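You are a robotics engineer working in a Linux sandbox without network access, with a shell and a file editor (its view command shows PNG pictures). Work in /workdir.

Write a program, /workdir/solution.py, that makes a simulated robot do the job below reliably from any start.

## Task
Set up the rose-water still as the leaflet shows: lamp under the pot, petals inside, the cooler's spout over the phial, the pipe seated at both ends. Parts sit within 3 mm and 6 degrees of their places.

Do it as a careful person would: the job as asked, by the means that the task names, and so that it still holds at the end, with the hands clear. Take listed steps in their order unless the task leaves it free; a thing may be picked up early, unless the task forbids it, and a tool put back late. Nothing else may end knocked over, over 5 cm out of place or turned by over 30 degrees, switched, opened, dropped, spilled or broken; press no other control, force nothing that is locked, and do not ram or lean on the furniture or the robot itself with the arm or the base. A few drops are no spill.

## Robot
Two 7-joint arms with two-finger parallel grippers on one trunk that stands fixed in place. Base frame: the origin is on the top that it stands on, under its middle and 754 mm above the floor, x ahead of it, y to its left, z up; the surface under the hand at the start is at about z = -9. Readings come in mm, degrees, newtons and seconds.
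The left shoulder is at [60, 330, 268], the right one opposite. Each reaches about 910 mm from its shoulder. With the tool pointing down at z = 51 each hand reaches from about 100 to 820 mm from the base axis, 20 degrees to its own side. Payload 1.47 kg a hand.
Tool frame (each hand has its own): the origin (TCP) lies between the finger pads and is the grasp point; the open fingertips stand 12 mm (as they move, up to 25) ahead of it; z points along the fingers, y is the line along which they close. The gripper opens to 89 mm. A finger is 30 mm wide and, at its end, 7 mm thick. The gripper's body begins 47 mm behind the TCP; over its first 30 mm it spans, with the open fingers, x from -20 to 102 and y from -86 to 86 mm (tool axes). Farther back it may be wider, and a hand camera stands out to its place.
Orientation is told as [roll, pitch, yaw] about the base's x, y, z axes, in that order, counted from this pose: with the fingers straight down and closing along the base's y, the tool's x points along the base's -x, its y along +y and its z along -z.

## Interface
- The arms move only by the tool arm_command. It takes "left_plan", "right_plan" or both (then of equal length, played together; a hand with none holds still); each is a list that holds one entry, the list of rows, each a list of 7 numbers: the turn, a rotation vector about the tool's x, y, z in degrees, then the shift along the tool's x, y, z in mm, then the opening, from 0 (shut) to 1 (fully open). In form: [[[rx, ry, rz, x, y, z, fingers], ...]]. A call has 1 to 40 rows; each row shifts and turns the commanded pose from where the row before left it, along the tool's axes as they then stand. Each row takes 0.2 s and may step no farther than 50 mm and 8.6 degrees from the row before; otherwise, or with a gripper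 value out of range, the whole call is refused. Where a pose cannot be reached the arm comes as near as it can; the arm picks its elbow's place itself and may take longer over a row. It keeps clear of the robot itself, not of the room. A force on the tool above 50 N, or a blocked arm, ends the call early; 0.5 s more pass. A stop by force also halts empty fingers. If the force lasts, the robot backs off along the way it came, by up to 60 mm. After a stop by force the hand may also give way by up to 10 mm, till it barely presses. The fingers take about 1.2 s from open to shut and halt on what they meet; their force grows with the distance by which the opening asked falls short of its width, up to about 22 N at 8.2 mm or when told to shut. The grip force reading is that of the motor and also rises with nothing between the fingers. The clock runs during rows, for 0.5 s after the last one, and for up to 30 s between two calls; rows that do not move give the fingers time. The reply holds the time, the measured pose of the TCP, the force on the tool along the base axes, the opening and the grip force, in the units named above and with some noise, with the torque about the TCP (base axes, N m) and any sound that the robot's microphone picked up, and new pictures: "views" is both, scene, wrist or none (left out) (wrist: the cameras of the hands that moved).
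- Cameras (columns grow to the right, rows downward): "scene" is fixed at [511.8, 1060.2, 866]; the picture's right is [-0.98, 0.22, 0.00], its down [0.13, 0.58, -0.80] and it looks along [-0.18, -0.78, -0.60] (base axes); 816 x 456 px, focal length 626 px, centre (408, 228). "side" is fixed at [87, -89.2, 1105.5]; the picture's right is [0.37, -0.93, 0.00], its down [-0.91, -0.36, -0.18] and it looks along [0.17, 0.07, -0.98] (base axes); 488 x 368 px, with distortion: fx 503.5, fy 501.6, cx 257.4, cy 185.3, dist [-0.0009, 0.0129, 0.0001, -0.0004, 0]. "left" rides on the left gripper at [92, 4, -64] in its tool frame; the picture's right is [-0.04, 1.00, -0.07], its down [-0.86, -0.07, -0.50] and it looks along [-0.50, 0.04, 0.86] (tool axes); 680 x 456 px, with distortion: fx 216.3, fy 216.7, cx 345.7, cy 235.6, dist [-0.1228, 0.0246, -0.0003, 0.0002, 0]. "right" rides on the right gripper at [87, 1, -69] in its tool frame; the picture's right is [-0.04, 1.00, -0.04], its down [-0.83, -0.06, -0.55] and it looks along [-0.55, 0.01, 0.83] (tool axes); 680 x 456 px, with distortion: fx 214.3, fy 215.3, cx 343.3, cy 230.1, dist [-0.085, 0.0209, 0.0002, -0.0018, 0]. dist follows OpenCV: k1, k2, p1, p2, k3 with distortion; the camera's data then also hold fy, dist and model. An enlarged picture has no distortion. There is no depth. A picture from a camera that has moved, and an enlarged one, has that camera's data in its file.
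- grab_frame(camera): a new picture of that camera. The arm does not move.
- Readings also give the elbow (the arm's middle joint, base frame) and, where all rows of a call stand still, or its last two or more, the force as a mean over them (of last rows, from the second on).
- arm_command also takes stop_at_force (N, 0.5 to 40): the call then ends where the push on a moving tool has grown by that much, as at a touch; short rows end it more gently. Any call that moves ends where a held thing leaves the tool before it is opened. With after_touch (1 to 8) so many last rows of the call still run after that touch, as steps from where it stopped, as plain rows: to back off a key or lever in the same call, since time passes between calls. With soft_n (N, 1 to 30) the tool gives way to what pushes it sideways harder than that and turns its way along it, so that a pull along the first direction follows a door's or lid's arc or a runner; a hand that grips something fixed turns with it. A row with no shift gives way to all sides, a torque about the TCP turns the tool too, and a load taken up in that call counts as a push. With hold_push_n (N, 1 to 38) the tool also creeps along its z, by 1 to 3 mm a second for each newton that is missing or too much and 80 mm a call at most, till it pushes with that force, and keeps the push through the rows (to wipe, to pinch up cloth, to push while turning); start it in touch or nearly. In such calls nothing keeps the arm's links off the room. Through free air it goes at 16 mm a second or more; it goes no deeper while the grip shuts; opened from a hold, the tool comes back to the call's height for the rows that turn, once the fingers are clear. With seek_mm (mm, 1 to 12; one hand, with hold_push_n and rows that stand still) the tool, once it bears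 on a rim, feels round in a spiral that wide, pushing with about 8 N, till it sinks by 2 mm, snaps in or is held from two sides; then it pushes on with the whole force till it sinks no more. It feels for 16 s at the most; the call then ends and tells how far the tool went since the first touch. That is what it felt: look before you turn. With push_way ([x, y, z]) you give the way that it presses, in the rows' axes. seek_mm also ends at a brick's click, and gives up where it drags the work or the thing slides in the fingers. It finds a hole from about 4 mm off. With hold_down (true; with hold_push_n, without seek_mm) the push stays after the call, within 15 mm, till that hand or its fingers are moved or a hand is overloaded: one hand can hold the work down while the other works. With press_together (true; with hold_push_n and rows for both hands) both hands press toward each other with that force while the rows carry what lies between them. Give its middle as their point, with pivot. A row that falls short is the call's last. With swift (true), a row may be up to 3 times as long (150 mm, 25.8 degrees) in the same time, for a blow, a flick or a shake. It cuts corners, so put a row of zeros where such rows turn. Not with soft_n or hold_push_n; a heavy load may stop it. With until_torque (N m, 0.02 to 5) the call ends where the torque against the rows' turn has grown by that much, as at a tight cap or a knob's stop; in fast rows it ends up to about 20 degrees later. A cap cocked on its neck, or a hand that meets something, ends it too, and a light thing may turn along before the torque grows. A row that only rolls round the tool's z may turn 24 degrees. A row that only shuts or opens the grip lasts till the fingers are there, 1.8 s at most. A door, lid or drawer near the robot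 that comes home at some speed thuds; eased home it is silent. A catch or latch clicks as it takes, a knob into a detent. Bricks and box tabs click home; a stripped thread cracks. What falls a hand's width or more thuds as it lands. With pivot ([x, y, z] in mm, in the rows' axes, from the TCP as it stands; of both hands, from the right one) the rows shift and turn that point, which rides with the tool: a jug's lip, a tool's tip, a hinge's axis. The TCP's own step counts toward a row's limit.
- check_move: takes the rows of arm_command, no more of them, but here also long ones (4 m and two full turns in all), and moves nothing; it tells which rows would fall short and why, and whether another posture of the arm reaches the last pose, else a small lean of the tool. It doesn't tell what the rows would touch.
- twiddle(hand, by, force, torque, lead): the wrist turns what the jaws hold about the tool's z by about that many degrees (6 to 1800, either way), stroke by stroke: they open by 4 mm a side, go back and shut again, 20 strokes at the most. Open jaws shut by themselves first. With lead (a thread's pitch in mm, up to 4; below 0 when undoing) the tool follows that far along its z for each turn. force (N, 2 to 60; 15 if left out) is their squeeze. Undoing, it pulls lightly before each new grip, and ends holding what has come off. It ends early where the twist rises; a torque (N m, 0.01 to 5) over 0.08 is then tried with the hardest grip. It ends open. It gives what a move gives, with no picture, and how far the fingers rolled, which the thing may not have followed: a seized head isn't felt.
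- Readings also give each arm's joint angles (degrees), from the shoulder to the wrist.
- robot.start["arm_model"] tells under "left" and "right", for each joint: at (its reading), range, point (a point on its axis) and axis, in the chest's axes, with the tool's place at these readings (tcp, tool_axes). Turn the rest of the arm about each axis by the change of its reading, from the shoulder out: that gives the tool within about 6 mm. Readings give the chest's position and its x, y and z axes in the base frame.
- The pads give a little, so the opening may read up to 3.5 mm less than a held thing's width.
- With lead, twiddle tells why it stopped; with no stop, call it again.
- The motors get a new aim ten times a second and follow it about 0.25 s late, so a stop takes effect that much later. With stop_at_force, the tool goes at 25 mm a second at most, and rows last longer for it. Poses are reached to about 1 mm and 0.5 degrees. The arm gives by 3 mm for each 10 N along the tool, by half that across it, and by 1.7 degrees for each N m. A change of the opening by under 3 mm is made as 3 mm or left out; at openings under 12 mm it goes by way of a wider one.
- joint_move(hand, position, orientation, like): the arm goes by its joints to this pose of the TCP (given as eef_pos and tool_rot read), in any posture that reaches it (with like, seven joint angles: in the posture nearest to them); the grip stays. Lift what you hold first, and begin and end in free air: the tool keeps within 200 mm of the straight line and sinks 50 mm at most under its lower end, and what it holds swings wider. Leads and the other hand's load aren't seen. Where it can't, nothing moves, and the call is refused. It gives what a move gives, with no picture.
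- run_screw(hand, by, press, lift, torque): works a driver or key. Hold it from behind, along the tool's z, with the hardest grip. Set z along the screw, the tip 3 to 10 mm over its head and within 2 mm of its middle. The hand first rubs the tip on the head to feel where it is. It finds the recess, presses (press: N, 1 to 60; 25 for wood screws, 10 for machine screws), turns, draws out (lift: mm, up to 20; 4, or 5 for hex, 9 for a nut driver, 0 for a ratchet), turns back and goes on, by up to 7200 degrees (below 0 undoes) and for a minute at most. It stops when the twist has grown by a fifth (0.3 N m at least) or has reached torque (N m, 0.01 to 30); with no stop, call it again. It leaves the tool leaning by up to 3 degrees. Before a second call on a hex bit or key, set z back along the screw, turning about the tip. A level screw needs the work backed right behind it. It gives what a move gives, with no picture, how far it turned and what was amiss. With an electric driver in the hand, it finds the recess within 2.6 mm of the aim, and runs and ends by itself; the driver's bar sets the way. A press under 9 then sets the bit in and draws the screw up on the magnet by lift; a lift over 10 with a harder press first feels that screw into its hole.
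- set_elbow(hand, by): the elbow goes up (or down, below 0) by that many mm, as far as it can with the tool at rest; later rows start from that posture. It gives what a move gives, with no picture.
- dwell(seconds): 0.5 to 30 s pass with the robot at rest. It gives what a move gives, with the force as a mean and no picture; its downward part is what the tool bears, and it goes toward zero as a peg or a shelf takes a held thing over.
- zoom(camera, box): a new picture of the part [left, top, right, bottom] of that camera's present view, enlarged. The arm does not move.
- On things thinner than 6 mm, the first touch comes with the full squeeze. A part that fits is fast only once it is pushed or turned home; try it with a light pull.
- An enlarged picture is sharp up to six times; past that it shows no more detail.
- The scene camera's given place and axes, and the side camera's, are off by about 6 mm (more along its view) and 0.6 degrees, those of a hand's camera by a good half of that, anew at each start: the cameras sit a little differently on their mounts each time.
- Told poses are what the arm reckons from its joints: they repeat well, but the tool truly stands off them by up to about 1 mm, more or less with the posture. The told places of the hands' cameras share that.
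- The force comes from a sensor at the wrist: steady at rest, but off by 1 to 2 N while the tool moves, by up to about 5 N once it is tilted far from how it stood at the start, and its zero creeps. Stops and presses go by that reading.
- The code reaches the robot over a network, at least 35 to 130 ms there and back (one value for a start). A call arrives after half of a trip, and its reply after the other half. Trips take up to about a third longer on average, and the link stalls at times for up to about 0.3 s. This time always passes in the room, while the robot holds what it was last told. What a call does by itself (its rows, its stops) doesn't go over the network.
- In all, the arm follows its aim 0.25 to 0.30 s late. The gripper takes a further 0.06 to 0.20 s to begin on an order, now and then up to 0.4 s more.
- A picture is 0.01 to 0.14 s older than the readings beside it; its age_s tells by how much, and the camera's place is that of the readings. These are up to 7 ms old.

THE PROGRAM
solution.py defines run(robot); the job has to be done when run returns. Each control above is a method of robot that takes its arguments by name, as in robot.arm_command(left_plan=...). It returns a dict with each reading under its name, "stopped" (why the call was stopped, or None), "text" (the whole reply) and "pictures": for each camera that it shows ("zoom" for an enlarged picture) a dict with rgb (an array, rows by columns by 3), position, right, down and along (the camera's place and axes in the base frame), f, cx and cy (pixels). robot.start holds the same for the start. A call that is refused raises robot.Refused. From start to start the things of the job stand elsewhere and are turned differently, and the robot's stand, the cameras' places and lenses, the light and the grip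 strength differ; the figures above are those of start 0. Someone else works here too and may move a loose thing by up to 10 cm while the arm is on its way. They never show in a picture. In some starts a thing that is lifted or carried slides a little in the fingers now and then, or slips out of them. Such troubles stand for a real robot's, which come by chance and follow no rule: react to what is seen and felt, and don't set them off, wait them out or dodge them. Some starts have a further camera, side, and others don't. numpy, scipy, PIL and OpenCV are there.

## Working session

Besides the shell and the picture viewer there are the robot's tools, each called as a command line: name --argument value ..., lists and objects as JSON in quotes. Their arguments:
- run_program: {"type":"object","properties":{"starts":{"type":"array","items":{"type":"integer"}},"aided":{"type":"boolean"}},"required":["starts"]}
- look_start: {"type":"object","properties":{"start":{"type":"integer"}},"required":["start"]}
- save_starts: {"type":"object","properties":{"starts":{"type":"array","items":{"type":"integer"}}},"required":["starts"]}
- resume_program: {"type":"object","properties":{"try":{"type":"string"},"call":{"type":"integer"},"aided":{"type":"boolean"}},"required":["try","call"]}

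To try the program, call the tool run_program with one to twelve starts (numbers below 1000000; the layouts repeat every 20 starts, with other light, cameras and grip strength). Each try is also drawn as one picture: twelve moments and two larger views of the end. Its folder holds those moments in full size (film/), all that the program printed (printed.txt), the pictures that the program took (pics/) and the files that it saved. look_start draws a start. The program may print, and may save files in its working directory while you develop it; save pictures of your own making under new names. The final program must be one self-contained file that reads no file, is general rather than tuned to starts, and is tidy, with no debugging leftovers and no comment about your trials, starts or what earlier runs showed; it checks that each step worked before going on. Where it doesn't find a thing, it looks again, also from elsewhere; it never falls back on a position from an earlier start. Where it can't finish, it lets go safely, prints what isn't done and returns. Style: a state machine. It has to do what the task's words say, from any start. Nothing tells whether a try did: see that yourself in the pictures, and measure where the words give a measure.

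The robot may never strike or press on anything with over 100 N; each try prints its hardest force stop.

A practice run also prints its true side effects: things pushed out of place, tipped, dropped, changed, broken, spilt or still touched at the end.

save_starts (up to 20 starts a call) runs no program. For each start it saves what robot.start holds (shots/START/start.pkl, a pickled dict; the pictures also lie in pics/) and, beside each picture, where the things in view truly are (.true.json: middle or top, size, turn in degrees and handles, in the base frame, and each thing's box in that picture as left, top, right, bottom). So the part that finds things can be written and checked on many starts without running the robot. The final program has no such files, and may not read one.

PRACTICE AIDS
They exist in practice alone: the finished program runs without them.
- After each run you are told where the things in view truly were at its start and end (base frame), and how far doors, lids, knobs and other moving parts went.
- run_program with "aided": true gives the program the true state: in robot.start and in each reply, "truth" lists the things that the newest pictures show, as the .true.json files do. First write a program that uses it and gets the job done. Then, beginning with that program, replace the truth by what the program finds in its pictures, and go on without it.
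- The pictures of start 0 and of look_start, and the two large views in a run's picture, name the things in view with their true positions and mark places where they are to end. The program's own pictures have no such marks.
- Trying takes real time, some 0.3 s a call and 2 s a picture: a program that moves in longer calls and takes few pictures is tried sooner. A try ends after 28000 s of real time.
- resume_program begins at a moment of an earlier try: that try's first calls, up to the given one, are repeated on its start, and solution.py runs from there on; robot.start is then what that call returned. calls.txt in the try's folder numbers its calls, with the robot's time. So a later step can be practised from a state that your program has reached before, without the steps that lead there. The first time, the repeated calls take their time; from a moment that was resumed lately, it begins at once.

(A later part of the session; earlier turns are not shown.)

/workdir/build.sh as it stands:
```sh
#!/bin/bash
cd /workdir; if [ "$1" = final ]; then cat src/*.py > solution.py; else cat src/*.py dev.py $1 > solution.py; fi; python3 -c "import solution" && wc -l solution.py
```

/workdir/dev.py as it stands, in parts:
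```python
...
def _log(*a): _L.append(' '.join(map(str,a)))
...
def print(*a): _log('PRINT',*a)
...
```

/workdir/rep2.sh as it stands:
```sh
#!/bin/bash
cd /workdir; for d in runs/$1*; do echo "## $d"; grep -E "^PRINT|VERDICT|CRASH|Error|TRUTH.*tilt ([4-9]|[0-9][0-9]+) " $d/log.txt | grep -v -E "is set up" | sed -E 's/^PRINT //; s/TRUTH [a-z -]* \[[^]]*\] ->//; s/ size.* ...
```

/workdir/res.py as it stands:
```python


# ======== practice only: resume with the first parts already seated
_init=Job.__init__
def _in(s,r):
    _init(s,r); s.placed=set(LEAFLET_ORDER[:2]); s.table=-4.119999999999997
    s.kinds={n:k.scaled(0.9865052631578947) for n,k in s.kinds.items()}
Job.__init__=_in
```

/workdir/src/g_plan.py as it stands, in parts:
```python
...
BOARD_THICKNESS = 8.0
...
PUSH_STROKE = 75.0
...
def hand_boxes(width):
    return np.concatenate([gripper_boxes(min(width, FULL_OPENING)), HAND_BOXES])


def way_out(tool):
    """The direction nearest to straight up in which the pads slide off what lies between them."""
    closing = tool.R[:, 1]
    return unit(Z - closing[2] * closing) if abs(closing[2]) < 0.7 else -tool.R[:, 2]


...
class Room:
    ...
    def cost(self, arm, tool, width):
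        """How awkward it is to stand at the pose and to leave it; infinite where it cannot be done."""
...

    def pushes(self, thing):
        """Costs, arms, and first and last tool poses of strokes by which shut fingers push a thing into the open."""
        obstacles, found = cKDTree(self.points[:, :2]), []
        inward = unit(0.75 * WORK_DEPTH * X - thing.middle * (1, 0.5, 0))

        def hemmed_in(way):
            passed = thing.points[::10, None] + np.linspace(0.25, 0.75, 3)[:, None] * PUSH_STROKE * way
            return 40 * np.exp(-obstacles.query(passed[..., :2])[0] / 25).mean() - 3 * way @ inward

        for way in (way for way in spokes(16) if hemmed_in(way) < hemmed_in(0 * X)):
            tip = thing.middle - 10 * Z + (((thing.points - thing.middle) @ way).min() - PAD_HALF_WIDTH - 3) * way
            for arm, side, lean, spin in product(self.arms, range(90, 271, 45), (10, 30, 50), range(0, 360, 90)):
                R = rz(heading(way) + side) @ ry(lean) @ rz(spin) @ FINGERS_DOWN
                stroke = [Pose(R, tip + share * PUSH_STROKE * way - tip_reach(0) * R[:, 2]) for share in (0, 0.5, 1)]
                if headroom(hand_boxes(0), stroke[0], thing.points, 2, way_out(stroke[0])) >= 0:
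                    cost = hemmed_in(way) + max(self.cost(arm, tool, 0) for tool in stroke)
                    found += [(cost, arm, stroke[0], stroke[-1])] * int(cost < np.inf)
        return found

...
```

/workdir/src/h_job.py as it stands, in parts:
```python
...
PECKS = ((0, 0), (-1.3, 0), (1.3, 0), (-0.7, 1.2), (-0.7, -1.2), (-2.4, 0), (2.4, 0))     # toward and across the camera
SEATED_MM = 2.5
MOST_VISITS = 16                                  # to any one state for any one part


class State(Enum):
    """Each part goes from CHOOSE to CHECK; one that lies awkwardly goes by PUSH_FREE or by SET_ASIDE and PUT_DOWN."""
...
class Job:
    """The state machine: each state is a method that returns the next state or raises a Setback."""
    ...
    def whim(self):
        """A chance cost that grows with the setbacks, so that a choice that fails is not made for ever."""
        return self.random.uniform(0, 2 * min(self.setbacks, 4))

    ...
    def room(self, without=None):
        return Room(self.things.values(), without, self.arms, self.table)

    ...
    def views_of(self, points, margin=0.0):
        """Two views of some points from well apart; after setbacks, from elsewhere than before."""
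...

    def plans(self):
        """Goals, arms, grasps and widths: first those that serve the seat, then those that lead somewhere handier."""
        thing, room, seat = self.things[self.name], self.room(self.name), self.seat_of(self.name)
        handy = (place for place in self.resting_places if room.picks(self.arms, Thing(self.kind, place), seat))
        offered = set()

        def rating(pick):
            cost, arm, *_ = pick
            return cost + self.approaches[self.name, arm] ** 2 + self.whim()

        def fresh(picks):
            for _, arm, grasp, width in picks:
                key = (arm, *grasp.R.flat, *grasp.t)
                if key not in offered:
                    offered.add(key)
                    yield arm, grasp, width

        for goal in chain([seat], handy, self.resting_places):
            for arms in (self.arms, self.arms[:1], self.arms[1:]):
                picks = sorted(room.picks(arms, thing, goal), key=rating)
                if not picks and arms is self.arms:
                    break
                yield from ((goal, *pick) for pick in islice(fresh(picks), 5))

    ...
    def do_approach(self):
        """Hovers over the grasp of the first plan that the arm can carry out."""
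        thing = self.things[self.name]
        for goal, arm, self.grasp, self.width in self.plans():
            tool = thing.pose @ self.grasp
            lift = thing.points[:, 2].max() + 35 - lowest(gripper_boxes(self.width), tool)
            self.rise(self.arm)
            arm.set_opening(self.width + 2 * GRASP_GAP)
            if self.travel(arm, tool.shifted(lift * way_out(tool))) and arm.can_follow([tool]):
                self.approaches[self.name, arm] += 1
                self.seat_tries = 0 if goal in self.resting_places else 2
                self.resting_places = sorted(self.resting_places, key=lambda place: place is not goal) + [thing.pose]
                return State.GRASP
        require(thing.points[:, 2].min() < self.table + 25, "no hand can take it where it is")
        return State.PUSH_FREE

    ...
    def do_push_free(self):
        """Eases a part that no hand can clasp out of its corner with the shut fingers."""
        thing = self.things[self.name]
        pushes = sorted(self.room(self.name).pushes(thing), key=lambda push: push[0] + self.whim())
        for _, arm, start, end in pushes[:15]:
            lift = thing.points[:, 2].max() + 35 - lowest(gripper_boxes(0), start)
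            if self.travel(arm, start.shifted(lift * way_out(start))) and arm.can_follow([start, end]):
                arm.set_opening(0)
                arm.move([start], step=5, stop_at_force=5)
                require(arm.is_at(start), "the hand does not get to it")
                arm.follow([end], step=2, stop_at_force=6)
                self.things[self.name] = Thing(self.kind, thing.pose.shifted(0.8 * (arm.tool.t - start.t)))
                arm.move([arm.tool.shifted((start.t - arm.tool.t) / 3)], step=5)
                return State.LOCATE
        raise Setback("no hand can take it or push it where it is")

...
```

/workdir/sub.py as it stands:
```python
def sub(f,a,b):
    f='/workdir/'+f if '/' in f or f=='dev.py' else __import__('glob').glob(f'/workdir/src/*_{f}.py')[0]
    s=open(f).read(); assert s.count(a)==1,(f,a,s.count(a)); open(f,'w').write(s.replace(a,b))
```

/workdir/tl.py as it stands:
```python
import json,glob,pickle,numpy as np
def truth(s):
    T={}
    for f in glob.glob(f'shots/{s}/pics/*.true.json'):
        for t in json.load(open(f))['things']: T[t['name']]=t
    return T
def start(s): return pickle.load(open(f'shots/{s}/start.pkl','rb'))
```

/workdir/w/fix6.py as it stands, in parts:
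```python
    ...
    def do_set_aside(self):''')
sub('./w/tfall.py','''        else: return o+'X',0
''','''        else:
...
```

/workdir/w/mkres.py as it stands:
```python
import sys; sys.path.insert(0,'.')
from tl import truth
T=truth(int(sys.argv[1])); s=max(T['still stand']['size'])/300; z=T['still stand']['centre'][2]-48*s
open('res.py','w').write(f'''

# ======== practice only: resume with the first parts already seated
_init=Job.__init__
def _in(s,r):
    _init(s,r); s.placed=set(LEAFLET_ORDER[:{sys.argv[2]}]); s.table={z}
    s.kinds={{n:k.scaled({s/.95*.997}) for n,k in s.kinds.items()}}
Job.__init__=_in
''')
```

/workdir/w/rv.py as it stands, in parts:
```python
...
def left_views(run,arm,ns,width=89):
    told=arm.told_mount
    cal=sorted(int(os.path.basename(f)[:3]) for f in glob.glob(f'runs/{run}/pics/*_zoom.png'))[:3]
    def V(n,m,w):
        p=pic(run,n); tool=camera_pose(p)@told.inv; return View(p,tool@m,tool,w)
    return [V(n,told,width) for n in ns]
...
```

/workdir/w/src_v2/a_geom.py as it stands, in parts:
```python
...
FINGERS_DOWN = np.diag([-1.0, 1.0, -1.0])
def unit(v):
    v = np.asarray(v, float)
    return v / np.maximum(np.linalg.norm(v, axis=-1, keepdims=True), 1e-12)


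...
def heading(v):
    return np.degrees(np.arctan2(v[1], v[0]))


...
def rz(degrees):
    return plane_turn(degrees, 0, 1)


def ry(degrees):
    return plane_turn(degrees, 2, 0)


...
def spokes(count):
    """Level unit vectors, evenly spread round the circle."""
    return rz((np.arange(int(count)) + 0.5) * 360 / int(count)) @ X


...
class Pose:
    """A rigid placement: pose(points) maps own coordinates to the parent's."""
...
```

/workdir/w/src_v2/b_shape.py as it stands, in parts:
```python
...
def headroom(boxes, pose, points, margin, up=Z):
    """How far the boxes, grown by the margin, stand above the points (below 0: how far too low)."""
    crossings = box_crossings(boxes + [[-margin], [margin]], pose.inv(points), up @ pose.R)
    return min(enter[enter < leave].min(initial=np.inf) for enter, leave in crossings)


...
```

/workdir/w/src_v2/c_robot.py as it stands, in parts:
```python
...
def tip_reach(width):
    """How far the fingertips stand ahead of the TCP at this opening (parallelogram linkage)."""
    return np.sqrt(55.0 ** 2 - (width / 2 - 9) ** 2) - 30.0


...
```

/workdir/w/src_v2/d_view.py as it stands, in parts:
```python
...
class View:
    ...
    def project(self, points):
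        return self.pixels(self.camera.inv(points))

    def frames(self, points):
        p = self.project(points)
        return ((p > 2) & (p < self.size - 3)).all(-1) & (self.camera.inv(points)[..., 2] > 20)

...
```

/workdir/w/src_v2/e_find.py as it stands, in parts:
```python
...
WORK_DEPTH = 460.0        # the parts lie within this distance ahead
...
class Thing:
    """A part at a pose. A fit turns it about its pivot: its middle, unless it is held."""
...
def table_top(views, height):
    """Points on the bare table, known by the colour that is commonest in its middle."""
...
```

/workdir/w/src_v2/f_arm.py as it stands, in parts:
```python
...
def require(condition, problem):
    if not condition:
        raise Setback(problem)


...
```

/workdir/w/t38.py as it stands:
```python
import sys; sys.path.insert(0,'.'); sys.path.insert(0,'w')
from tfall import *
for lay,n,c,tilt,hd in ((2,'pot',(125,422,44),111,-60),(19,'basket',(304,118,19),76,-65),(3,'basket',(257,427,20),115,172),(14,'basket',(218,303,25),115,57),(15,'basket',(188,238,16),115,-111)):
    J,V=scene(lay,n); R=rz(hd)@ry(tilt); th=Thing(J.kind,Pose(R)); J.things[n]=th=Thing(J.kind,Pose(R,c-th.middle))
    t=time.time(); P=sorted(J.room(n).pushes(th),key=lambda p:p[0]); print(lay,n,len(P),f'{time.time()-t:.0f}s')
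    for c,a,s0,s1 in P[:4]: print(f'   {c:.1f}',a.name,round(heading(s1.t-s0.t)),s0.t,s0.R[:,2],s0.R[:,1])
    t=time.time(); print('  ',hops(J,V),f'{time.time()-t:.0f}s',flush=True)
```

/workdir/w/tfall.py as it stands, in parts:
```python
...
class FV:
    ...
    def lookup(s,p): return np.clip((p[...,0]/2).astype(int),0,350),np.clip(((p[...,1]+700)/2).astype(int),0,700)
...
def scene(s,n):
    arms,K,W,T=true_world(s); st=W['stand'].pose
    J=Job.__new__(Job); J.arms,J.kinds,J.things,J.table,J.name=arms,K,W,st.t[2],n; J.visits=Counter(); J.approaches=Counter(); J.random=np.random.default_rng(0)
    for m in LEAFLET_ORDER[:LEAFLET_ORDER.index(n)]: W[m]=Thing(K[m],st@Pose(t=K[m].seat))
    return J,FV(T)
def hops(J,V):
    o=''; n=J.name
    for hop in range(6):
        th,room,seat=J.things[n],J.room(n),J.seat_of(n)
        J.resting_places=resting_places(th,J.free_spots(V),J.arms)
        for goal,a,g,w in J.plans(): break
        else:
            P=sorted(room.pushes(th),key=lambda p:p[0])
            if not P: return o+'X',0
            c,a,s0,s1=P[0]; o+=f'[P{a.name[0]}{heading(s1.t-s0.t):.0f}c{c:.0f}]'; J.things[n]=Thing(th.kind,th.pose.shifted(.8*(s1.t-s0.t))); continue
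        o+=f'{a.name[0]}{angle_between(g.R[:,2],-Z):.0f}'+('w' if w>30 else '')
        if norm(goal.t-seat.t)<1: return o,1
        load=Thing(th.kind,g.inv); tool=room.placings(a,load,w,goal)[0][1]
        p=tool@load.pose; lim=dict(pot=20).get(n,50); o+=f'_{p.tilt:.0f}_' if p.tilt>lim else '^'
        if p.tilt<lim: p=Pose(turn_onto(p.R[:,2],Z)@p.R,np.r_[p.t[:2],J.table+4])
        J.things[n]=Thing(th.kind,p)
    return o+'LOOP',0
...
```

```bash
cd /workdir && ./rep2.sh 039 30 120; grep -n "^== PUSH" runs/039_start205542/log.txt | head -3; grep TRUTH runs/039_start205542/log.txt | cut -c1-130 | head -20; a=$(grep -n "^== PUSH" runs/039_start205542/log.txt | head -1 | cut -d: -f1); sed -n "$((a-8)),$((a+60))p" runs/039_start205542/log.txt | cut -c1-210
```

```text
## runs/039_start205542
   [181, 373, 41] yaw 148 tilt 113
pot: no longer where last seen: basket
pot: no longer where last seen: dome
   [178, 373, 41] yaw 141 tilt 113
   [180, 369, 41] yaw 139 tilt 113
      8 pot: no hand can take it or push it where it is
   [180, 366, 40] yaw 125 tilt 113
pot: no hand can take it or push it where it is
   [181, 361, 40] yaw 119 tilt 113
Not done, not in place: pot, basket, dome, cooler, pipe.
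VERDICT lamp:1.5/0 phial:0.8/0 pot:431.5/113 basket:357.5/0 dome:378.8/0 cooler:186.9/80 pipe:288.7/87 BAD t=1848.3
47:== PUSH_FREE pot t=399.2 real=478
155:== PUSH_FREE pot t=589.1 real=761
197:== PUSH_FREE pot t=689.0 real=897
  TRUTH copper still pot [126.0, 422.0, 41.0] -> [181.0, 373.0, 41.0] yaw 148.0 tilt 113 size [105.0, 103.0, 98.0]
  TRUTH petal basket [230.0, 320.0, 35.0] -> [272.0, 305.0, 35.0] yaw 32.0 tilt 0 size [47.0, 47.0, 62.0]
  TRUTH onion dome [322.0, 345.0, 36.0] -> [363.0, 328.0, 36.0] yaw -107.0 tilt 0 size [55.0, 55.0, 64.0]
  TRUTH pot board [291.0, 351.0, 0.0] -> [333.0, 335.0, 0.0] yaw -87.0 tilt 0 size [207.0, 252.0, 8.0]
  TRUTH copper still pot [181.0, 373.0, 41.0] -> [178.0, 373.0, 41.0] yaw 141.0 tilt 113 size [105.0, 103.0, 98.0]
  TRUTH copper still pot [178.0, 373.0, 41.0] -> [180.0, 369.0, 41.0] yaw 139.0 tilt 113 size [105.0, 103.0, 98.0]
  TRUTH copper still pot [180.0, 369.0, 41.0] -> [180.0, 366.0, 40.0] yaw 125.0 tilt 113 size [105.0, 103.0, 98.0]
  TRUTH copper still pot [180.0, 366.0, 40.0] -> [181.0, 361.0, 40.0] yaw 119.0 tilt 113 size [105.0, 103.0, 98.0]
  fit#9 pot 2 q 0.71 dx [ 0.32 -2.89  0.5  -2.33 -1.19 -0.19] [ 0.    0.28 -1.22 -0.18] at [101.67 459.64  55.31] tilt 110.3 
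  search#10 pot 1 0.26 (array([120.7 , 421.91,  46.4 ]), 5.3, 0) 0.4s
  search#11 pot 1 0.25 (array([115.12, 428.39,  52.35]), 19.3, 51) 0.6s
  search#12 pot 3 0.69 (array([120.21, 419.85,  43.82]), 110.3, 126) 1.4s
  fit#13 pot 1 q 0.68 dx [-0.36 -0.49 -1.11 -0.1   0.29 -0.24]  at [101.54 459.25  54.22] tilt 110.3 
  fit#14 basket 1 q 0.76 dx [-1.96 -0.45 -1.65 -0.64 -0.27 -0.01]  at [228.78 320.95   3.1 ] tilt 0.6 
  fit#15 dome 1 q 0.80 dx [-0.5  -3.46  0.02  0.15  1.69  0.07]  at [320.98 342.62   0.52] tilt 1.2 
== APPROACH pot t=399.2 real=454
== PUSH_FREE pot t=399.2 real=478
  swing l [116. 538. 244.]  [-59.  -7.  -6. 127.  -8. 110.  82.]
  follow l 2 -> [117.  538.4 114.3] err [ 0.53 -0.05 -0.48] 0.2d w 88.9 F [ 0.3 -0.6 -0.5] 
  follow l 2 -> [116.8 538.4 114.2] err [ 0.15 -0.03 -0.41] 0.0d w 0.0 F [ 0.4 -0.5 -0.3] 
  follow l 1 -> [ 73.7 474.6  49.7] err [0.58 1.02 0.39] 0.1d w 0.0 F [ 0.2 -0.3 -0.4] 
  TRUTH copper still pot [126.0, 422.0, 41.0] -> [181.0, 373.0, 41.0] yaw 148.0 tilt 113 size [105.0, 103.0, 98.0]
  TRUTH petal basket [230.0, 320.0, 35.0] -> [272.0, 305.0, 35.0] yaw 32.0 tilt 0 size [47.0, 47.0, 62.0]
  TRUTH onion dome [322.0, 345.0, 36.0] -> [363.0, 328.0, 36.0] yaw -107.0 tilt 0 size [55.0, 55.0, 64.0]
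  TRUTH pot board [291.0, 351.0, 0.0] -> [333.0, 335.0, 0.0] yaw -87.0 tilt 0 size [207.0, 252.0, 8.0]
  follow l 1 -> [136.9 431.6  49.8] err [ 1.42 -0.31  0.49] 0.3d w 0.0 F [-1.5  0.7 -0.2] 
  follow l 1 -> [116.9 445.6  49.5] err [ 1.26  0.01 -0.14] 0.2d w 0.0 F [ 0.5 -0.5 -0.2] 
== LOCATE pot t=453.0 real=548
  follow l 2 -> [117.1 445.1 244.5] err [ 0.2 -0.5  0.1] 0.1d w 0.0 F [ 0.4 -0.4 -0.5] 
  swing l [151. 447. 244.]  [-51. -62.  -1. 157.  -1.  95.   1.]
  swing l [180. 305. 244.]  [ 11. -72.   0. 160.   0.  99.  -0.]
  fit#16 pot 2 q 0.19 dx [-0.61 -2.04  0.4   2.47  1.16  0.95] [ 0.    0.25  0.06 -0.1 ] at [151.69 423.16  58.18] tilt 113.0 
  search#17 pot 1 0.24 (array([173.15, 371.41,  48.99]), 4.4, 0) 0.6s
  search#18 pot 1 0.28 (array([175.89, 377.43,  52.61]), 11.2, -51) 0.7s
  search#19 pot 3 0.78 (array([175.17, 373.01,  43.28]), 113.6, 104) 1.6s
  fit#20 pot 1 q 0.79 dx [ 0.05  0.24  1.75  0.35 -0.34  0.59]  at [168.08 417.19  59.04] tilt 113.8 
  fit#21 basket 1 q 0.20 dx [-0.08 -1.8  -0.51  1.14 -1.28 -0.04]  at [231.19 320.55   4.26] tilt 2.4 
PRINT pot: no longer where last seen: basket
== RECOVER pot t=462.4 real=569
  follow l 2 -> [180.4 305.2 244.4] err [ 0.   0.1 -0.1] 0.0d w 8.1 F [ 0.3  0.  -0.2] 
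== INSPECT pot t=467.1 real=571
  swing l [324. 107. 244.]  [ 40. -36.  -0. 150.   0.  53.   0.]
  swing l [157. -54. 244.]  [ 73. -16.   3. 131.   1.  64.  -1.]
  fit#22 stand 2 q 0.93 dx [-0.04 -0.03  0.5  -0.05 -0.12 -0.04] [ 0.   -0.54 -0.34  0.44] at [277.06 -34.91  -5.1 ] tilt 0.2 yaw -174.3
  fit#23 lamp 2 q 0.91 dx [ 0.77 -0.38  0.31  0.16 -0.06 -0.  ] [ 0.   -0.25 -0.25 -0.17] at [357.05 -27.27  12.4 ] tilt 0.2 
  fit#24 phial 2 q 0.87 dx [-0.34 -0.29 -0.5  -0.14  0.14  0.  ] [ 0.   -0.44  0.44  0.35] at [172.13 -45.59  11.63] tilt 0.2 
  seated phial True [ 0.31  0.29 -0.77] tilt 0.3 
  seated lamp True [-0.75  0.37 -0.35] tilt 0.2 
== CHOOSE pot t=473.6 real=580
== SURVEY pot t=473.6 real=580
  swing l [377. 163. 360.]  [ 27. -32.   0. 127.   0.  74.  -0.]
  swing l [369. 370. 360.]  [ -7. -40.   0. 132.   0.  79.   0.]
  swing l [184. 711. 398.]  [-69. -14.  -2. 103.  -1.  90.   1.]
  swing r [ 376. -169.  360.]  [ 28. -32.  -1. 128.  -0.  74.  -1.]
  swing r [ 365. -375.  360.]  [ -6. -41.  -1. 133.  -1.  79.   0.]
  search#25 basket 1 0.79 (array([272.35, 305.61,  35.55]), 0.4, 0) 2.5s
== CHOOSE pot t=490.1 real=606
== LOCATE pot t=490.1 real=606
  swing r [ 184. -710.  398.]  [-69. -14.  -2. 103.  -0.  90.   0.]
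  swing l [216. 334. 244.]  [ -2. -59.   0. 156.   0.  93.   0.]
  swing l [152. 437. 244.]  [-48. -65.  -1. 158.  -0.  96.   1.]
  fit#26 pot 2 q 0.64 dx [-0.24 -0.77  2.14  0.2   0.17 -0.46] [ 0.   -0.32 -0.57 -0.26] at [168.71 416.34  59.36] tilt 113.8 
  search#27 pot 1 0.25 (array([178.87, 376.76,  46.55]), 2.7, 0) 0.5s
  search#28 pot 1 0.28 (array([176.85, 378.47,  54.72]), 15.2, 0) 0.6s
  search#29 pot 3 0.64 (array([176.48, 372.99,  45.73]), 113.7, 104) 1.4s
  fit#30 pot 1 q 0.84 dx [-1.2  -2.58 -3.16  0.45  0.1   1.07]  at [168.74 414.51  56.85] tilt 114.2 
  fit#31 basket 1 q 0.78 dx [-1.84 -1.41 -2.56  0.46 -0.21  0.01]  at [270.46 304.43   2.11] tilt 0.5 
  fit#32 dome 1 q 0.19 dx [ 0.52  0.93 -0.85  0.05  1.04  0.01]  at [322.37 346.96  -0.35] tilt 0.8 
PRINT pot: no longer where last seen: dome
== RECOVER pot t=503.8 real=629
  follow l 2 -> [151.8 437.2 244.7] err [0. 0. 0.] 0.1d w 16.1 F [ 0.3 -0.1 -0.3] 
== INSPECT pot t=508.3 real=630
  swing l [280. 130. 244.]  [ 42. -62.   1. 169.   1.  46.  -1.]
  swing l [157. -54. 244.]  [ 73. -16.   2. 131.   0.  64.  -0.]
  fit#33 stand 2 q 0.90 dx [ 0.24 -0.19 -0.29 -0.03 -0.01  0.01] [ 0.   -0.67 -0.16  0.29] at [277.31 -35.12  -5.39] tilt 0.2 yaw -174.3
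  fit#34 lamp 2 q 0.90 dx [ 0.12 -0.21 -0.16 -0.09 -0.07 -0.  ] [ 0.   -0.43 -0.14 -0.26] at [357.19 -27.51  12.24] tilt 0.2 
  fit#35 phial 2 q 0.91 dx [ 0.26 -0.33  0.12  0.01  0.1  -0.  ] [ 0.   -0.75  0.51  0.22] at [172.34 -45.91  11.76] tilt 0.2 
```

```bash
cd /workdir && cat > w/fix7.py <<'E'
import sys; sys.path.insert(0,'/workdir')
from sub import sub
sub('plan','''    def pushes(self, thing):''','''    def pushes(self, thing, ways):''')
sub('plan','''for way in (way for way in spokes(16) if hemmed_in''','''for way in (way for way in ways if hemmed_in''')
sub('job','''    def plans(self):''','''    def open_ways(self):
        """The directions in which the part in turn can slide without shoving a board or leaving the table."""
        thing = self.things[self.name]
        sole = thing.points[thing.points[:, 2] < self.table + 0.6 * BOARD_THICKNESS]
        bare = cKDTree(table_top(self.views_of(thing.points, margin=500), self.table))
        return [way for way in spokes(16) if (bare.query(sole + PUSH_STROKE * way)[0] < 18).all()]

    def plans(self):''')
sub('job','''        pushes = sorted(self.room(self.name).pushes(thing), key=lambda push: push[0] + self.whim())
        for _, arm, start, end in pushes[:15]:''','''        pushes = self.room(self.name).pushes(thing, self.open_ways())
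        for _, arm, start, end in sorted(pushes, key=lambda push: push[0] + self.whim())[:15]:''')
sub('job','''        require(thing.points[:, 2].min() < self.table + 25, "no hand can take it where it is")
''','''        lies_low = thing.points[:, 2].min() < self.table + 25
        require(lies_low and self.visits[self.name, State.PUSH_FREE] < MOST_PUSHES, "no hand can take it where it is")
''')
sub('job','''SEATED_MM = 2.5
''','''SEATED_MM = 2.5
MOST_PUSHES = 4
''')
sub('./w/tfall.py','room.pushes(th)','room.pushes(th,[w for w in spokes(16) if not V.m[V.lookup(th.points[th.points[:,2]<J.table+5]+75*w)].any()])')
sub('./w/t38.py','pushes(th)','pushes(th,[w for w in spokes(16) if not V.m[V.lookup(th.points[th.points[:,2]<J.table+5]+75*w)].any()])')
sub('dev.py','''_J=[]
''','''_J=[]
_ow=Job.open_ways
def _o(s):
    r=_ow(s); _log('  open ways',[round(heading(w)) for w in r]); return r
Job.open_ways=_o
''')
E
python3 w/fix7.py && ./build.sh res.py && OMP_NUM_THREADS=1 timeout 150 python3 w/t38.py 2>&1 | head -7
```

```text
1968 solution.py
2 pot 0 1s
   ('X', 0) 23s
```

```bash
cd /workdir && cat > w/t39.py <<'E'
import sys; sys.path.insert(0,'.'); sys.path.insert(0,'w')
from tfall import *
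lay,n,c,tilt,hd=(2,'pot',(125,422,43),111,-60)
J,V=scene(lay,n); R=rz(hd)@ry(tilt); th=Thing(J.kind,Pose(R)); J.things[n]=th=Thing(J.kind,Pose(R,c-th.middle))
room=J.room(n); sole=th.points[th.points[:,2]<J.table+5]; print(J.table,sole.min(0),sole.max(0))
ob=cKDTree(room.points[:,:2]); inward=unit(0.75*WORK_DEPTH*X-th.middle*(1,.5,0))
def hem(way):
    p=th.points[::10,None]+np.linspace(.25,.75,3)[:,None]*75*way
    return 40*np.exp(-ob.query(p[...,:2])[0]/25).mean(), -3*way@inward
print(hem(0*X))
for w in spokes(16):
    tip=th.middle-10*Z+(((th.points-th.middle)@w).min()-18)*w; cs=[]
    for arm,side,lean,spin in product(J.arms,range(90,271,45),(10,30,50),range(0,360,90)):
        R=rz(heading(w)+side)@ry(lean)@rz(spin)@FINGERS_DOWN
        st=[Pose(R,tip+s*75*w-tip_reach(0)*R[:,2]) for s in (0,.5,1)]
        if headroom(hand_boxes(0),st[0],th.points,2,way_out(st[0]))>=0: cs.append(max(room.cost(arm,t,0) for t in st))
    print(round(heading(w)),'board' if V.m[V.lookup(sole+75*w)].any() else 'open',np.array(hem(w)),tip,np.sort(cs)[:3])
E
OMP_NUM_THREADS=1 python3 w/t39.py
```

```text
-4.025999999999996 [ 93.51 380.82  -7.34] [164.53 462.3    0.4 ]
(np.float64(3.792217166382088), np.float64(0.0))
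11 board [ 2.34 -1.72] [ 58.34 408.74  33.  ] [17.29 17.34 26.86]
34 board [ 1.51 -0.65] [ 70.64 385.68  33.  ] [inf inf inf]
56 board [1.18 0.52] [ 91.44 371.78  33.  ] [inf inf inf]
79 open [1.19 1.61] [111.24 352.84  33.  ] [inf inf inf]
101 open [1.53 2.46] [139.51 349.05  33.  ] [29.   52.38   inf]
124 open [2.25 2.93] [167.02 359.12  33.  ] [0.71 0.73 3.05]
146 open [3.71 2.95] [189.57 378.85  33.  ] [0.61 1.16 2.95]
169 open [6.51 2.53] [198.19 407.44  33.  ] [0.57 0.58 0.66]
-169 open [9.92 1.72] [192.61 435.45  33.  ] [0.49 0.53 1.79]
-146 open [11.84  0.65] [188.07 464.15  33.  ] [0.51 0.54 0.6 ]
-124 open [12.02 -0.52] [168.24 486.72  33.  ] [0.18 0.48 0.48]
-101 open [10.36 -1.61] [139.9  496.91  33.  ] [0.49 0.52 0.58]
-79 board [ 7.66 -2.46] [110.82 493.27  33.  ] [0.49 0.54 0.99]
-56 board [ 6.43 -2.93] [ 85.84 480.61  33.  ] [0.68 0.74 0.74]
-34 board [ 5.57 -2.95] [ 67.61 460.35  33.  ] [0.53 0.58 2.23]
-11 board [ 3.86 -2.53] [ 55.44 435.84  33.  ] [1.37 1.41 4.59]
```

```bash
cd /workdir && cat > w/fix8.py <<'E'
import sys; sys.path.insert(0,'/workdir')
from sub import sub
sub('plan',''' / 25).mean() - 3 * way @ inward
''',''' / 25).mean()
''')
sub('plan','''< hemmed_in(0 * X)):''','''< hemmed_in(0 * X) + 0.5):''')
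sub('plan','''cost = hemmed_in(way) + max(''','''cost = hemmed_in(way) - 2 * way @ inward + max(''')
E
python3 w/fix8.py && ./build.sh res.py && OMP_NUM_THREADS=1 timeout 200 python3 w/t38.py 2>&1 | head -6
```

```text
1968 solution.py
2 pot 20 3s
   4.9 left 124 [182.47 369.44  49.59] [-0.64 -0.43 -0.64] [-0.53 -0.36  0.77]
   5.0 left 124 [182.47 369.44  49.59] [-0.64 -0.43 -0.64] [ 0.53  0.36 -0.77]
   6.3 left 146 [199.9  394.3   49.59] [-0.43 -0.64 -0.64] [ 0.36  0.53 -0.77]
   6.8 left 146 [199.9  394.3   49.59] [-0.43 -0.64 -0.64] [-0.36 -0.53  0.77]
   ('[Pl124c5][Pl34c1]l75w', 1) 63s
```

resume_program --try "038_start205542" --call 173 --aided true

```text
start 205542: the program ran to its end; ended at 892 s after 310 calls; force stops 0; side effects: none; picture: runs/040_start205542/film.png
truly, at the start (base frame, mm): still stand middle [278.0, -35.0, 41.0], turned -174.0 degrees; spirit lamp middle [183.0, 429.0, 22.0], turned 109.0 degrees; blue phial middle [226.0, -277.0, 34.0], turned 113.0 degrees; copper still pot middle [308.0, 490.0, 49.0], turned 12.0 degrees; petal basket middle [234.0, 340.0, 35.0], turned 40.0 degrees; onion dome middle [322.0, 352.0, 36.0], turned -110.0 degrees; coil cooler middle [347.0, -149.0, 59.0], turned 106.0 degrees; swan-neck pipe middle [429.0, -221.0, 37.0], turned -87.0 degrees; still leaflet middle [583.0, 85.0, 119.0], turned -89.0 degrees; pipe board middle [345.0, -226.0, 13.0], turned -87.0 degrees; pot board middle [291.0, 351.0, 0.0], turned -86.0 degrees; small yellow t-shirt middle [548.0, 465.0, 28.0], its own corners (two of the hem, then the upper outer ends) [[626.0, 475.0, -2.0], [555.0, 462.0, -2.0], [491.0, 560.0, -3.0], [608.0, 392.0, -3.0]], the middle of its top edge [462.0,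 481.0, 1.0], 20% lying open
truly, at the end (base frame, mm): still stand middle [278.0, -35.0, 41.0], turned -174.0 degrees; spirit lamp middle [358.0, -28.0, 32.0], turned -5.0 degrees; blue phial middle [173.0, -46.0, 44.0], turned 134.0 degrees; copper still pot middle [126.0, 421.0, 40.0], turned 152.0 degrees; petal basket middle [231.0, 320.0, 35.0], turned 32.0 degrees; onion dome middle [322.0, 345.0, 36.0], turned -106.0 degrees; coil cooler middle [347.0, -149.0, 59.0], turned 106.0 degrees; swan-neck pipe middle [429.0, -221.0, 37.0], turned -87.0 degrees
```

```bash
cd /workdir && ./rep2.sh 040 30 120; grep TRUTH runs/040_start205542/log.txt | cut -c1-130 | head; grep -A14 "^== PUSH" runs/040_start205542/log.txt | grep -v -E "fit#|seated" | cut -c1-230 | head -36
```

```text
## runs/040_start205542
      4 pot: no hand can take it or push it where it is
     12 pot: no hand can take it where it is
Not done, not in place: pot, basket, dome, cooler, pipe.
VERDICT lamp:1.3/0 phial:0.9/0 pot:508.1/111 basket:383.6/0 dome:397.4/0 cooler:187/80 pipe:288.7/87 BAD t=892.3
== PUSH_FREE pot t=399.4 real=232
  swing l [177. 405. 245.]  [-32. -64.  -0. 157.  -0.  96.   0.]
  swing l [135. 519. 245.]  [-66. -37.  -1. 145.  -1.  92.   1.]
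  open ways [56]
PRINT pot: no hand can take it or push it where it is
== RECOVER pot t=427.6 real=259
  follow l 2 -> [135.8 518.8 244.4] err [0. 0. 0.] 0.0d w 88.9 F [ 0.4 -0.2 -0.4] 
== INSPECT pot t=429.6 real=260
  swing l [270. -86. 245.]  [ 63.   7.  -0. 104.   0.  79.   0.]
  swing l [324. 107. 245.]  [ 40. -35.  -0. 149.  -0.  53.   0.]
--
== PUSH_FREE pot t=444.8 real=286
  swing l [177. 406. 245.]  [-32. -64.  -0. 157.  -0.  96.   1.]
  swing l [135. 521. 245.]  [-66. -36.  -2. 144.  -1.  92.   1.]
  open ways [56]
PRINT pot: no hand can take it or push it where it is
== RECOVER pot t=453.4 real=295
  follow l 2 -> [135.9 520.6 244.8] err [0. 0. 0.] 0.0d w 88.9 F [ 0.4 -0.4 -0.3] 
== INSPECT pot t=455.4 real=297
  swing l [280. 130. 245.]  [ 41. -62.   1. 168.   1.  46.  -1.]
  swing l [271. -86. 245.]  [ 61.   7.   2. 104.  -0.  79.   0.]
--
== PUSH_FREE pot t=470.9 real=323
  swing l [159. 448. 245.]  [-49. -58.  -1. 155.  -0.  94.   1.]
  swing l [215. 354. 245.]  [ -9. -50.  -0. 152.   0.  96.   0.]
  open ways [56]
PRINT pot: no hand can take it or push it where it is
== RECOVER pot t=480.1 real=333
  follow l 2 -> [214.7 354.5 244.5] err [0. 0. 0.] 0.0d w 88.9 F [ 0.3  0.  -0.6] 
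== INSPECT pot t=482.2 real=335
  swing l [290. 182. 245.]  [ 32. -70.   0. 170.   1.  52.  -1.]
  swing l [223. -39. 245.]  [ 66. -16.   0. 131.   0.  62.  -0.]
--
== PUSH_FREE pot t=495.6 real=372
  swing l [176. 406. 245.]  [-32. -64.  -1. 157.  -0.  96.   1.]
  swing l [135. 520. 245.]  [-67. -37.  -2. 145.  -1.  92.   1.]
```

```bash
cd /workdir && cat > w/t40.py <<'E'
import sys; sys.path.insert(0,'.'); sys.path.insert(0,'w')
from rv import *
run='040_start205542'
ns=[int(os.path.basename(f)[:3]) for f in sorted(glob.glob(f'runs/{run}/pics/*_zoom.json')) if json.load(open(f))['f']<300]
pairs=[(a,b) for a,b in zip(ns,ns[1:]) if b-a==3 and abs(json.load(open(f'runs/{run}/pics/{a:03d}_zoom.json'))['position'][2])<340]
print(ns[:16],pairs[:3])
J,_=scene(2,'pot'); R=rz(-60)@ry(111); th=Thing(J.kind,Pose(R)); th=Thing(J.kind,Pose(R,(122,421,43.5)-th.middle))
V=left_views(run,J.arms[0],pairs[0]); bare=table_top(V,-5); sole=th.points[th.points[:,2]<-5+4.8]; ims=[]
for v in V:
    im=v.rgb[...,::-1].copy()
    for P,c in ((bare,(0,160,0)),(sole+75*rz(124)@X,(255,0,0))):
        for p in v.project(P[v.frames(P)]): cv2.circle(im,tuple(int(x) for x in p),1,c,-1)
    ims.append(im)
cv2.imwrite('w/a.png',np.hstack(ims))
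t=cKDTree(np.vstack([bare,th.points])[:,:2])
print([(round(heading(w)),round(t.query((sole+75*w)[:,:2])[0].max())) for w in spokes(16)])
E
OMP_NUM_THREADS=1 python3 w/t40.py
```

```text
[236, 239, 245, 248, 263, 267, 270, 284, 288, 291, 305, 309, 312, 326, 330, 333] [(267, 270), (288, 291), (309, 312)]
[(11, 59), (34, 41), (56, 20), (79, 10), (101, 10), (124, 10), (146, 22), (169, 34), (-169, 45), (-146, 45), (-124, 30), (-101, 19), (-79, 31), (-56, 57), (-34, 58), (-11, 57)]
```

View /workdir/w/a.png

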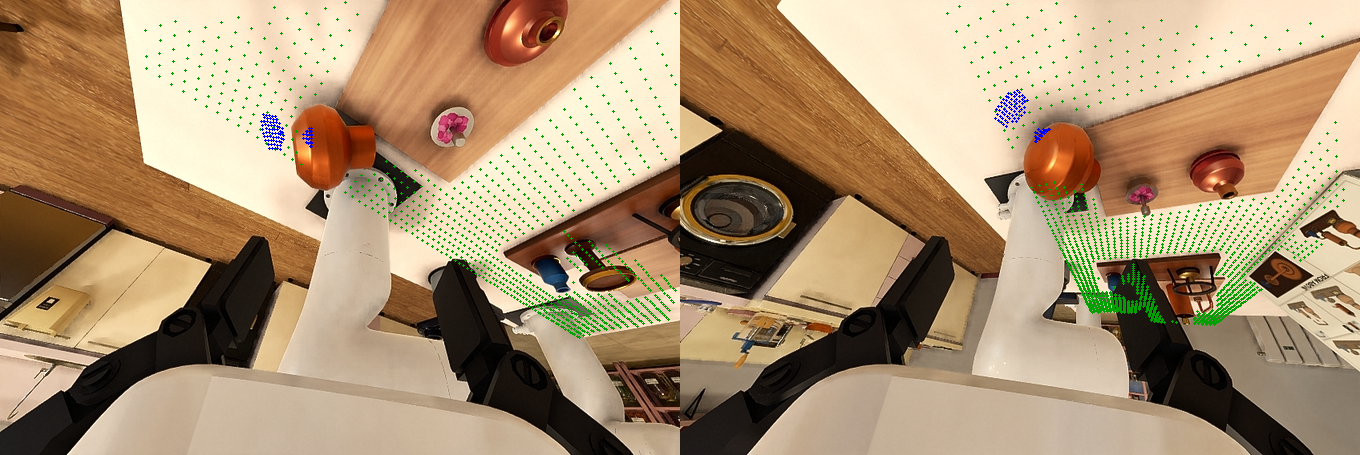

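```bash
cd /workdir && cat > w/fix9.py <<'E'
import sys; sys.path.insert(0,'/workdir')
from sub import sub
sub('job','''        bare = cKDTree(table_top(self.views_of(thing.points, margin=500), self.table))
        return [way for way in spokes(16) if (bare.query(sole + PUSH_STROKE * way)[0] < 18).all()]
''','''        bare = table_top(self.views_of(thing.points, margin=500), self.table)
        free = cKDTree(np.vstack([bare, thing.points])[:, :2])
        return [way for way in spokes(16) if (free.query((sole + PUSH_STROKE * way)[:, :2])[0] < 18).all()]
''')
E
python3 w/fix9.py && ./build.sh res.py
```

```text
1969 solution.py
```

resume_program --try "038_start205542" --call 173 --aided true

```text
start 205542: the program ran to its end; ended at 1424 s after 707 calls; force stops 0; side effects: none; picture: runs/041_start205542/film.png
truly, at the start (base frame, mm): still stand middle [278.0, -35.0, 41.0], turned -174.0 degrees; spirit lamp middle [183.0, 429.0, 22.0], turned 109.0 degrees; blue phial middle [226.0, -277.0, 34.0], turned 113.0 degrees; copper still pot middle [308.0, 490.0, 49.0], turned 12.0 degrees; petal basket middle [234.0, 340.0, 35.0], turned 40.0 degrees; onion dome middle [322.0, 352.0, 36.0], turned -110.0 degrees; coil cooler middle [347.0, -149.0, 59.0], turned 106.0 degrees; swan-neck pipe middle [429.0, -221.0, 37.0], turned -87.0 degrees; still leaflet middle [583.0, 85.0, 119.0], turned -89.0 degrees; pipe board middle [345.0, -226.0, 13.0], turned -87.0 degrees; pot board middle [291.0, 351.0, 0.0], turned -86.0 degrees; small yellow t-shirt middle [548.0, 465.0, 28.0], its own corners (two of the hem, then the upper outer ends) [[626.0, 475.0, -2.0], [555.0, 462.0, -2.0], [491.0, 560.0, -3.0], [608.0, 392.0, -3.0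]], the middle of its top edge [462.0, 481.0, 1.0], 20% lying open
truly, at the end (base frame, mm): still stand middle [278.0, -35.0, 41.0], turned -174.0 degrees; spirit lamp middle [358.0, -28.0, 32.0], turned -5.0 degrees; blue phial middle [173.0, -46.0, 44.0], turned 134.0 degrees; copper still pot middle [357.0, -27.0, 102.0], turned 158.0 degrees; petal basket middle [358.0, -28.0, 139.0], turned -22.0 degrees; onion dome middle [357.0, -27.0, 171.0], turned -159.0 degrees; coil cooler middle [213.0, -41.0, 134.0], turned -175.0 degrees; swan-neck pipe middle [293.0, -33.0, 210.0], turned -174.0 degrees
```

```bash
cd /workdir && ./rep2.sh 041 30 120; grep -E "^==|TRUTH|open ways|PRINT" runs/041_start205542/log.txt | cut -c1-120 | head -50; python3 w/mkres.py 19 3 && ./build.sh res.py; grep -n -B1 -A1 " 3[34][0-9]\.[0-9] s dwell" runs/038_start871419/calls.txt | head -12
```

```text
## runs/041_start205542
   [86, 479, 41] yaw 160 tilt 108
   [88, 476, 40] yaw 155 tilt 113
   [175, 492, 41] yaw -173 tilt 113
pot: it is no longer where it was
   [238, 489, 41] yaw -166 tilt 108
   [228, 491, 41] yaw -175 tilt 113
pot: it has moved
   [152, 512, 41] yaw 163 tilt 113
      2 pot: no hand can take it where it is
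pot: cannot see how it sits in the hand
VERDICT lamp:1.6/0 phial:0.7/0 pot:0.7/0 basket:1.6/0 dome:0.6/0 cooler:1.2/1 pipe:1.4/0 OK t=1423.6
== PREPARE stand t=0 real=3
== SURVEY stand t=322.2 real=53
== CHOOSE stand t=362.2 real=164
== LOCATE pot t=362.2 real=164
== APPROACH pot t=398.9 real=211
== PUSH_FREE pot t=398.9 real=229
  open ways [56, 79, 101, 124]
  TRUTH copper still pot [126.0, 422.0, 41.0] -> [86.0, 479.0, 41.0] yaw 160.0 tilt 108 size [105.0, 103.0, 98.0]
  TRUTH copper still pot [86.0, 479.0, 41.0] -> [88.0, 476.0, 40.0] yaw 155.0 tilt 113 size [105.0, 103.0, 98.0]
== LOCATE pot t=467.1 real=308
== APPROACH pot t=474.4 real=321
== PUSH_FREE pot t=474.4 real=343
  open ways [11, 34, 56, 79, 101, -79]
  TRUTH copper still pot [88.0, 476.0, 40.0] -> [175.0, 492.0, 41.0] yaw -173.0 tilt 113 size [105.0, 103.0, 98.0]
== LOCATE pot t=527.3 real=390
PRINT pot: it is no longer where it was
== RECOVER pot t=535.9 real=402
== INSPECT pot t=539.8 real=404
== CHOOSE pot t=547.4 real=412
== SURVEY pot t=547.4 real=412
== CHOOSE pot t=564.9 real=464
== LOCATE pot t=564.9 real=464
== APPROACH pot t=605.1 real=500
== PUSH_FREE pot t=652.4 real=569
  open ways [11, 34, 56, 79, 101, 124, 146, 169, -169, -146, -124]
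  TRUTH copper still pot [175.0, 492.0, 41.0] -> [238.0, 489.0, 41.0] yaw -166.0 tilt 108 size [105.0, 103.0, 98.0]
== LOCATE pot t=719.1 real=632
== APPROACH pot t=727.5 real=646
== GRASP pot t=742.9 real=657
  TRUTH copper still pot [238.0, 489.0, 41.0] -> [228.0, 491.0, 41.0] yaw -175.0 tilt 113 size [105.0, 103.0, 98.0]
PRINT pot: it has moved
== RECOVER pot t=750.8 real=667
== INSPECT pot t=755.0 real=670
== CHOOSE pot t=761.9 real=678
== LOCATE pot t=761.9 real=678
== APPROACH pot t=769.1 real=690
== PUSH_FREE pot t=788.4 real=728
  open ways [11, 34, 56, 79, 101, 124, 146, -146]
  TRUTH copper still pot [228.0, 491.0, 41.0] -> [152.0, 512.0, 41.0] yaw 163.0 tilt 113 size [105.0, 103.0, 98.0]
== LOCATE pot t=852.7 real=785
== APPROACH pot t=861.4 real=799
PRINT pot: no hand can take it where it is
== RECOVER pot t=905.0 real=849
== INSPECT pot t=921.5 real=860
== CHOOSE pot t=928.7 real=867
== LOCATE pot t=928.7 real=867
== APPROACH pot t=938.8 real=876
PRINT pot: no hand can take it where it is
== RECOVER pot t=994.2 real=937
== INSPECT pot t=1010.6 real=948
1969 solution.py
234-234 343.6 s joint_move
235:235 344.6 s dwell
236-236 348.1 s joint_move
237:237 349.2 s dwell
238-238 349.2 s zoom
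```

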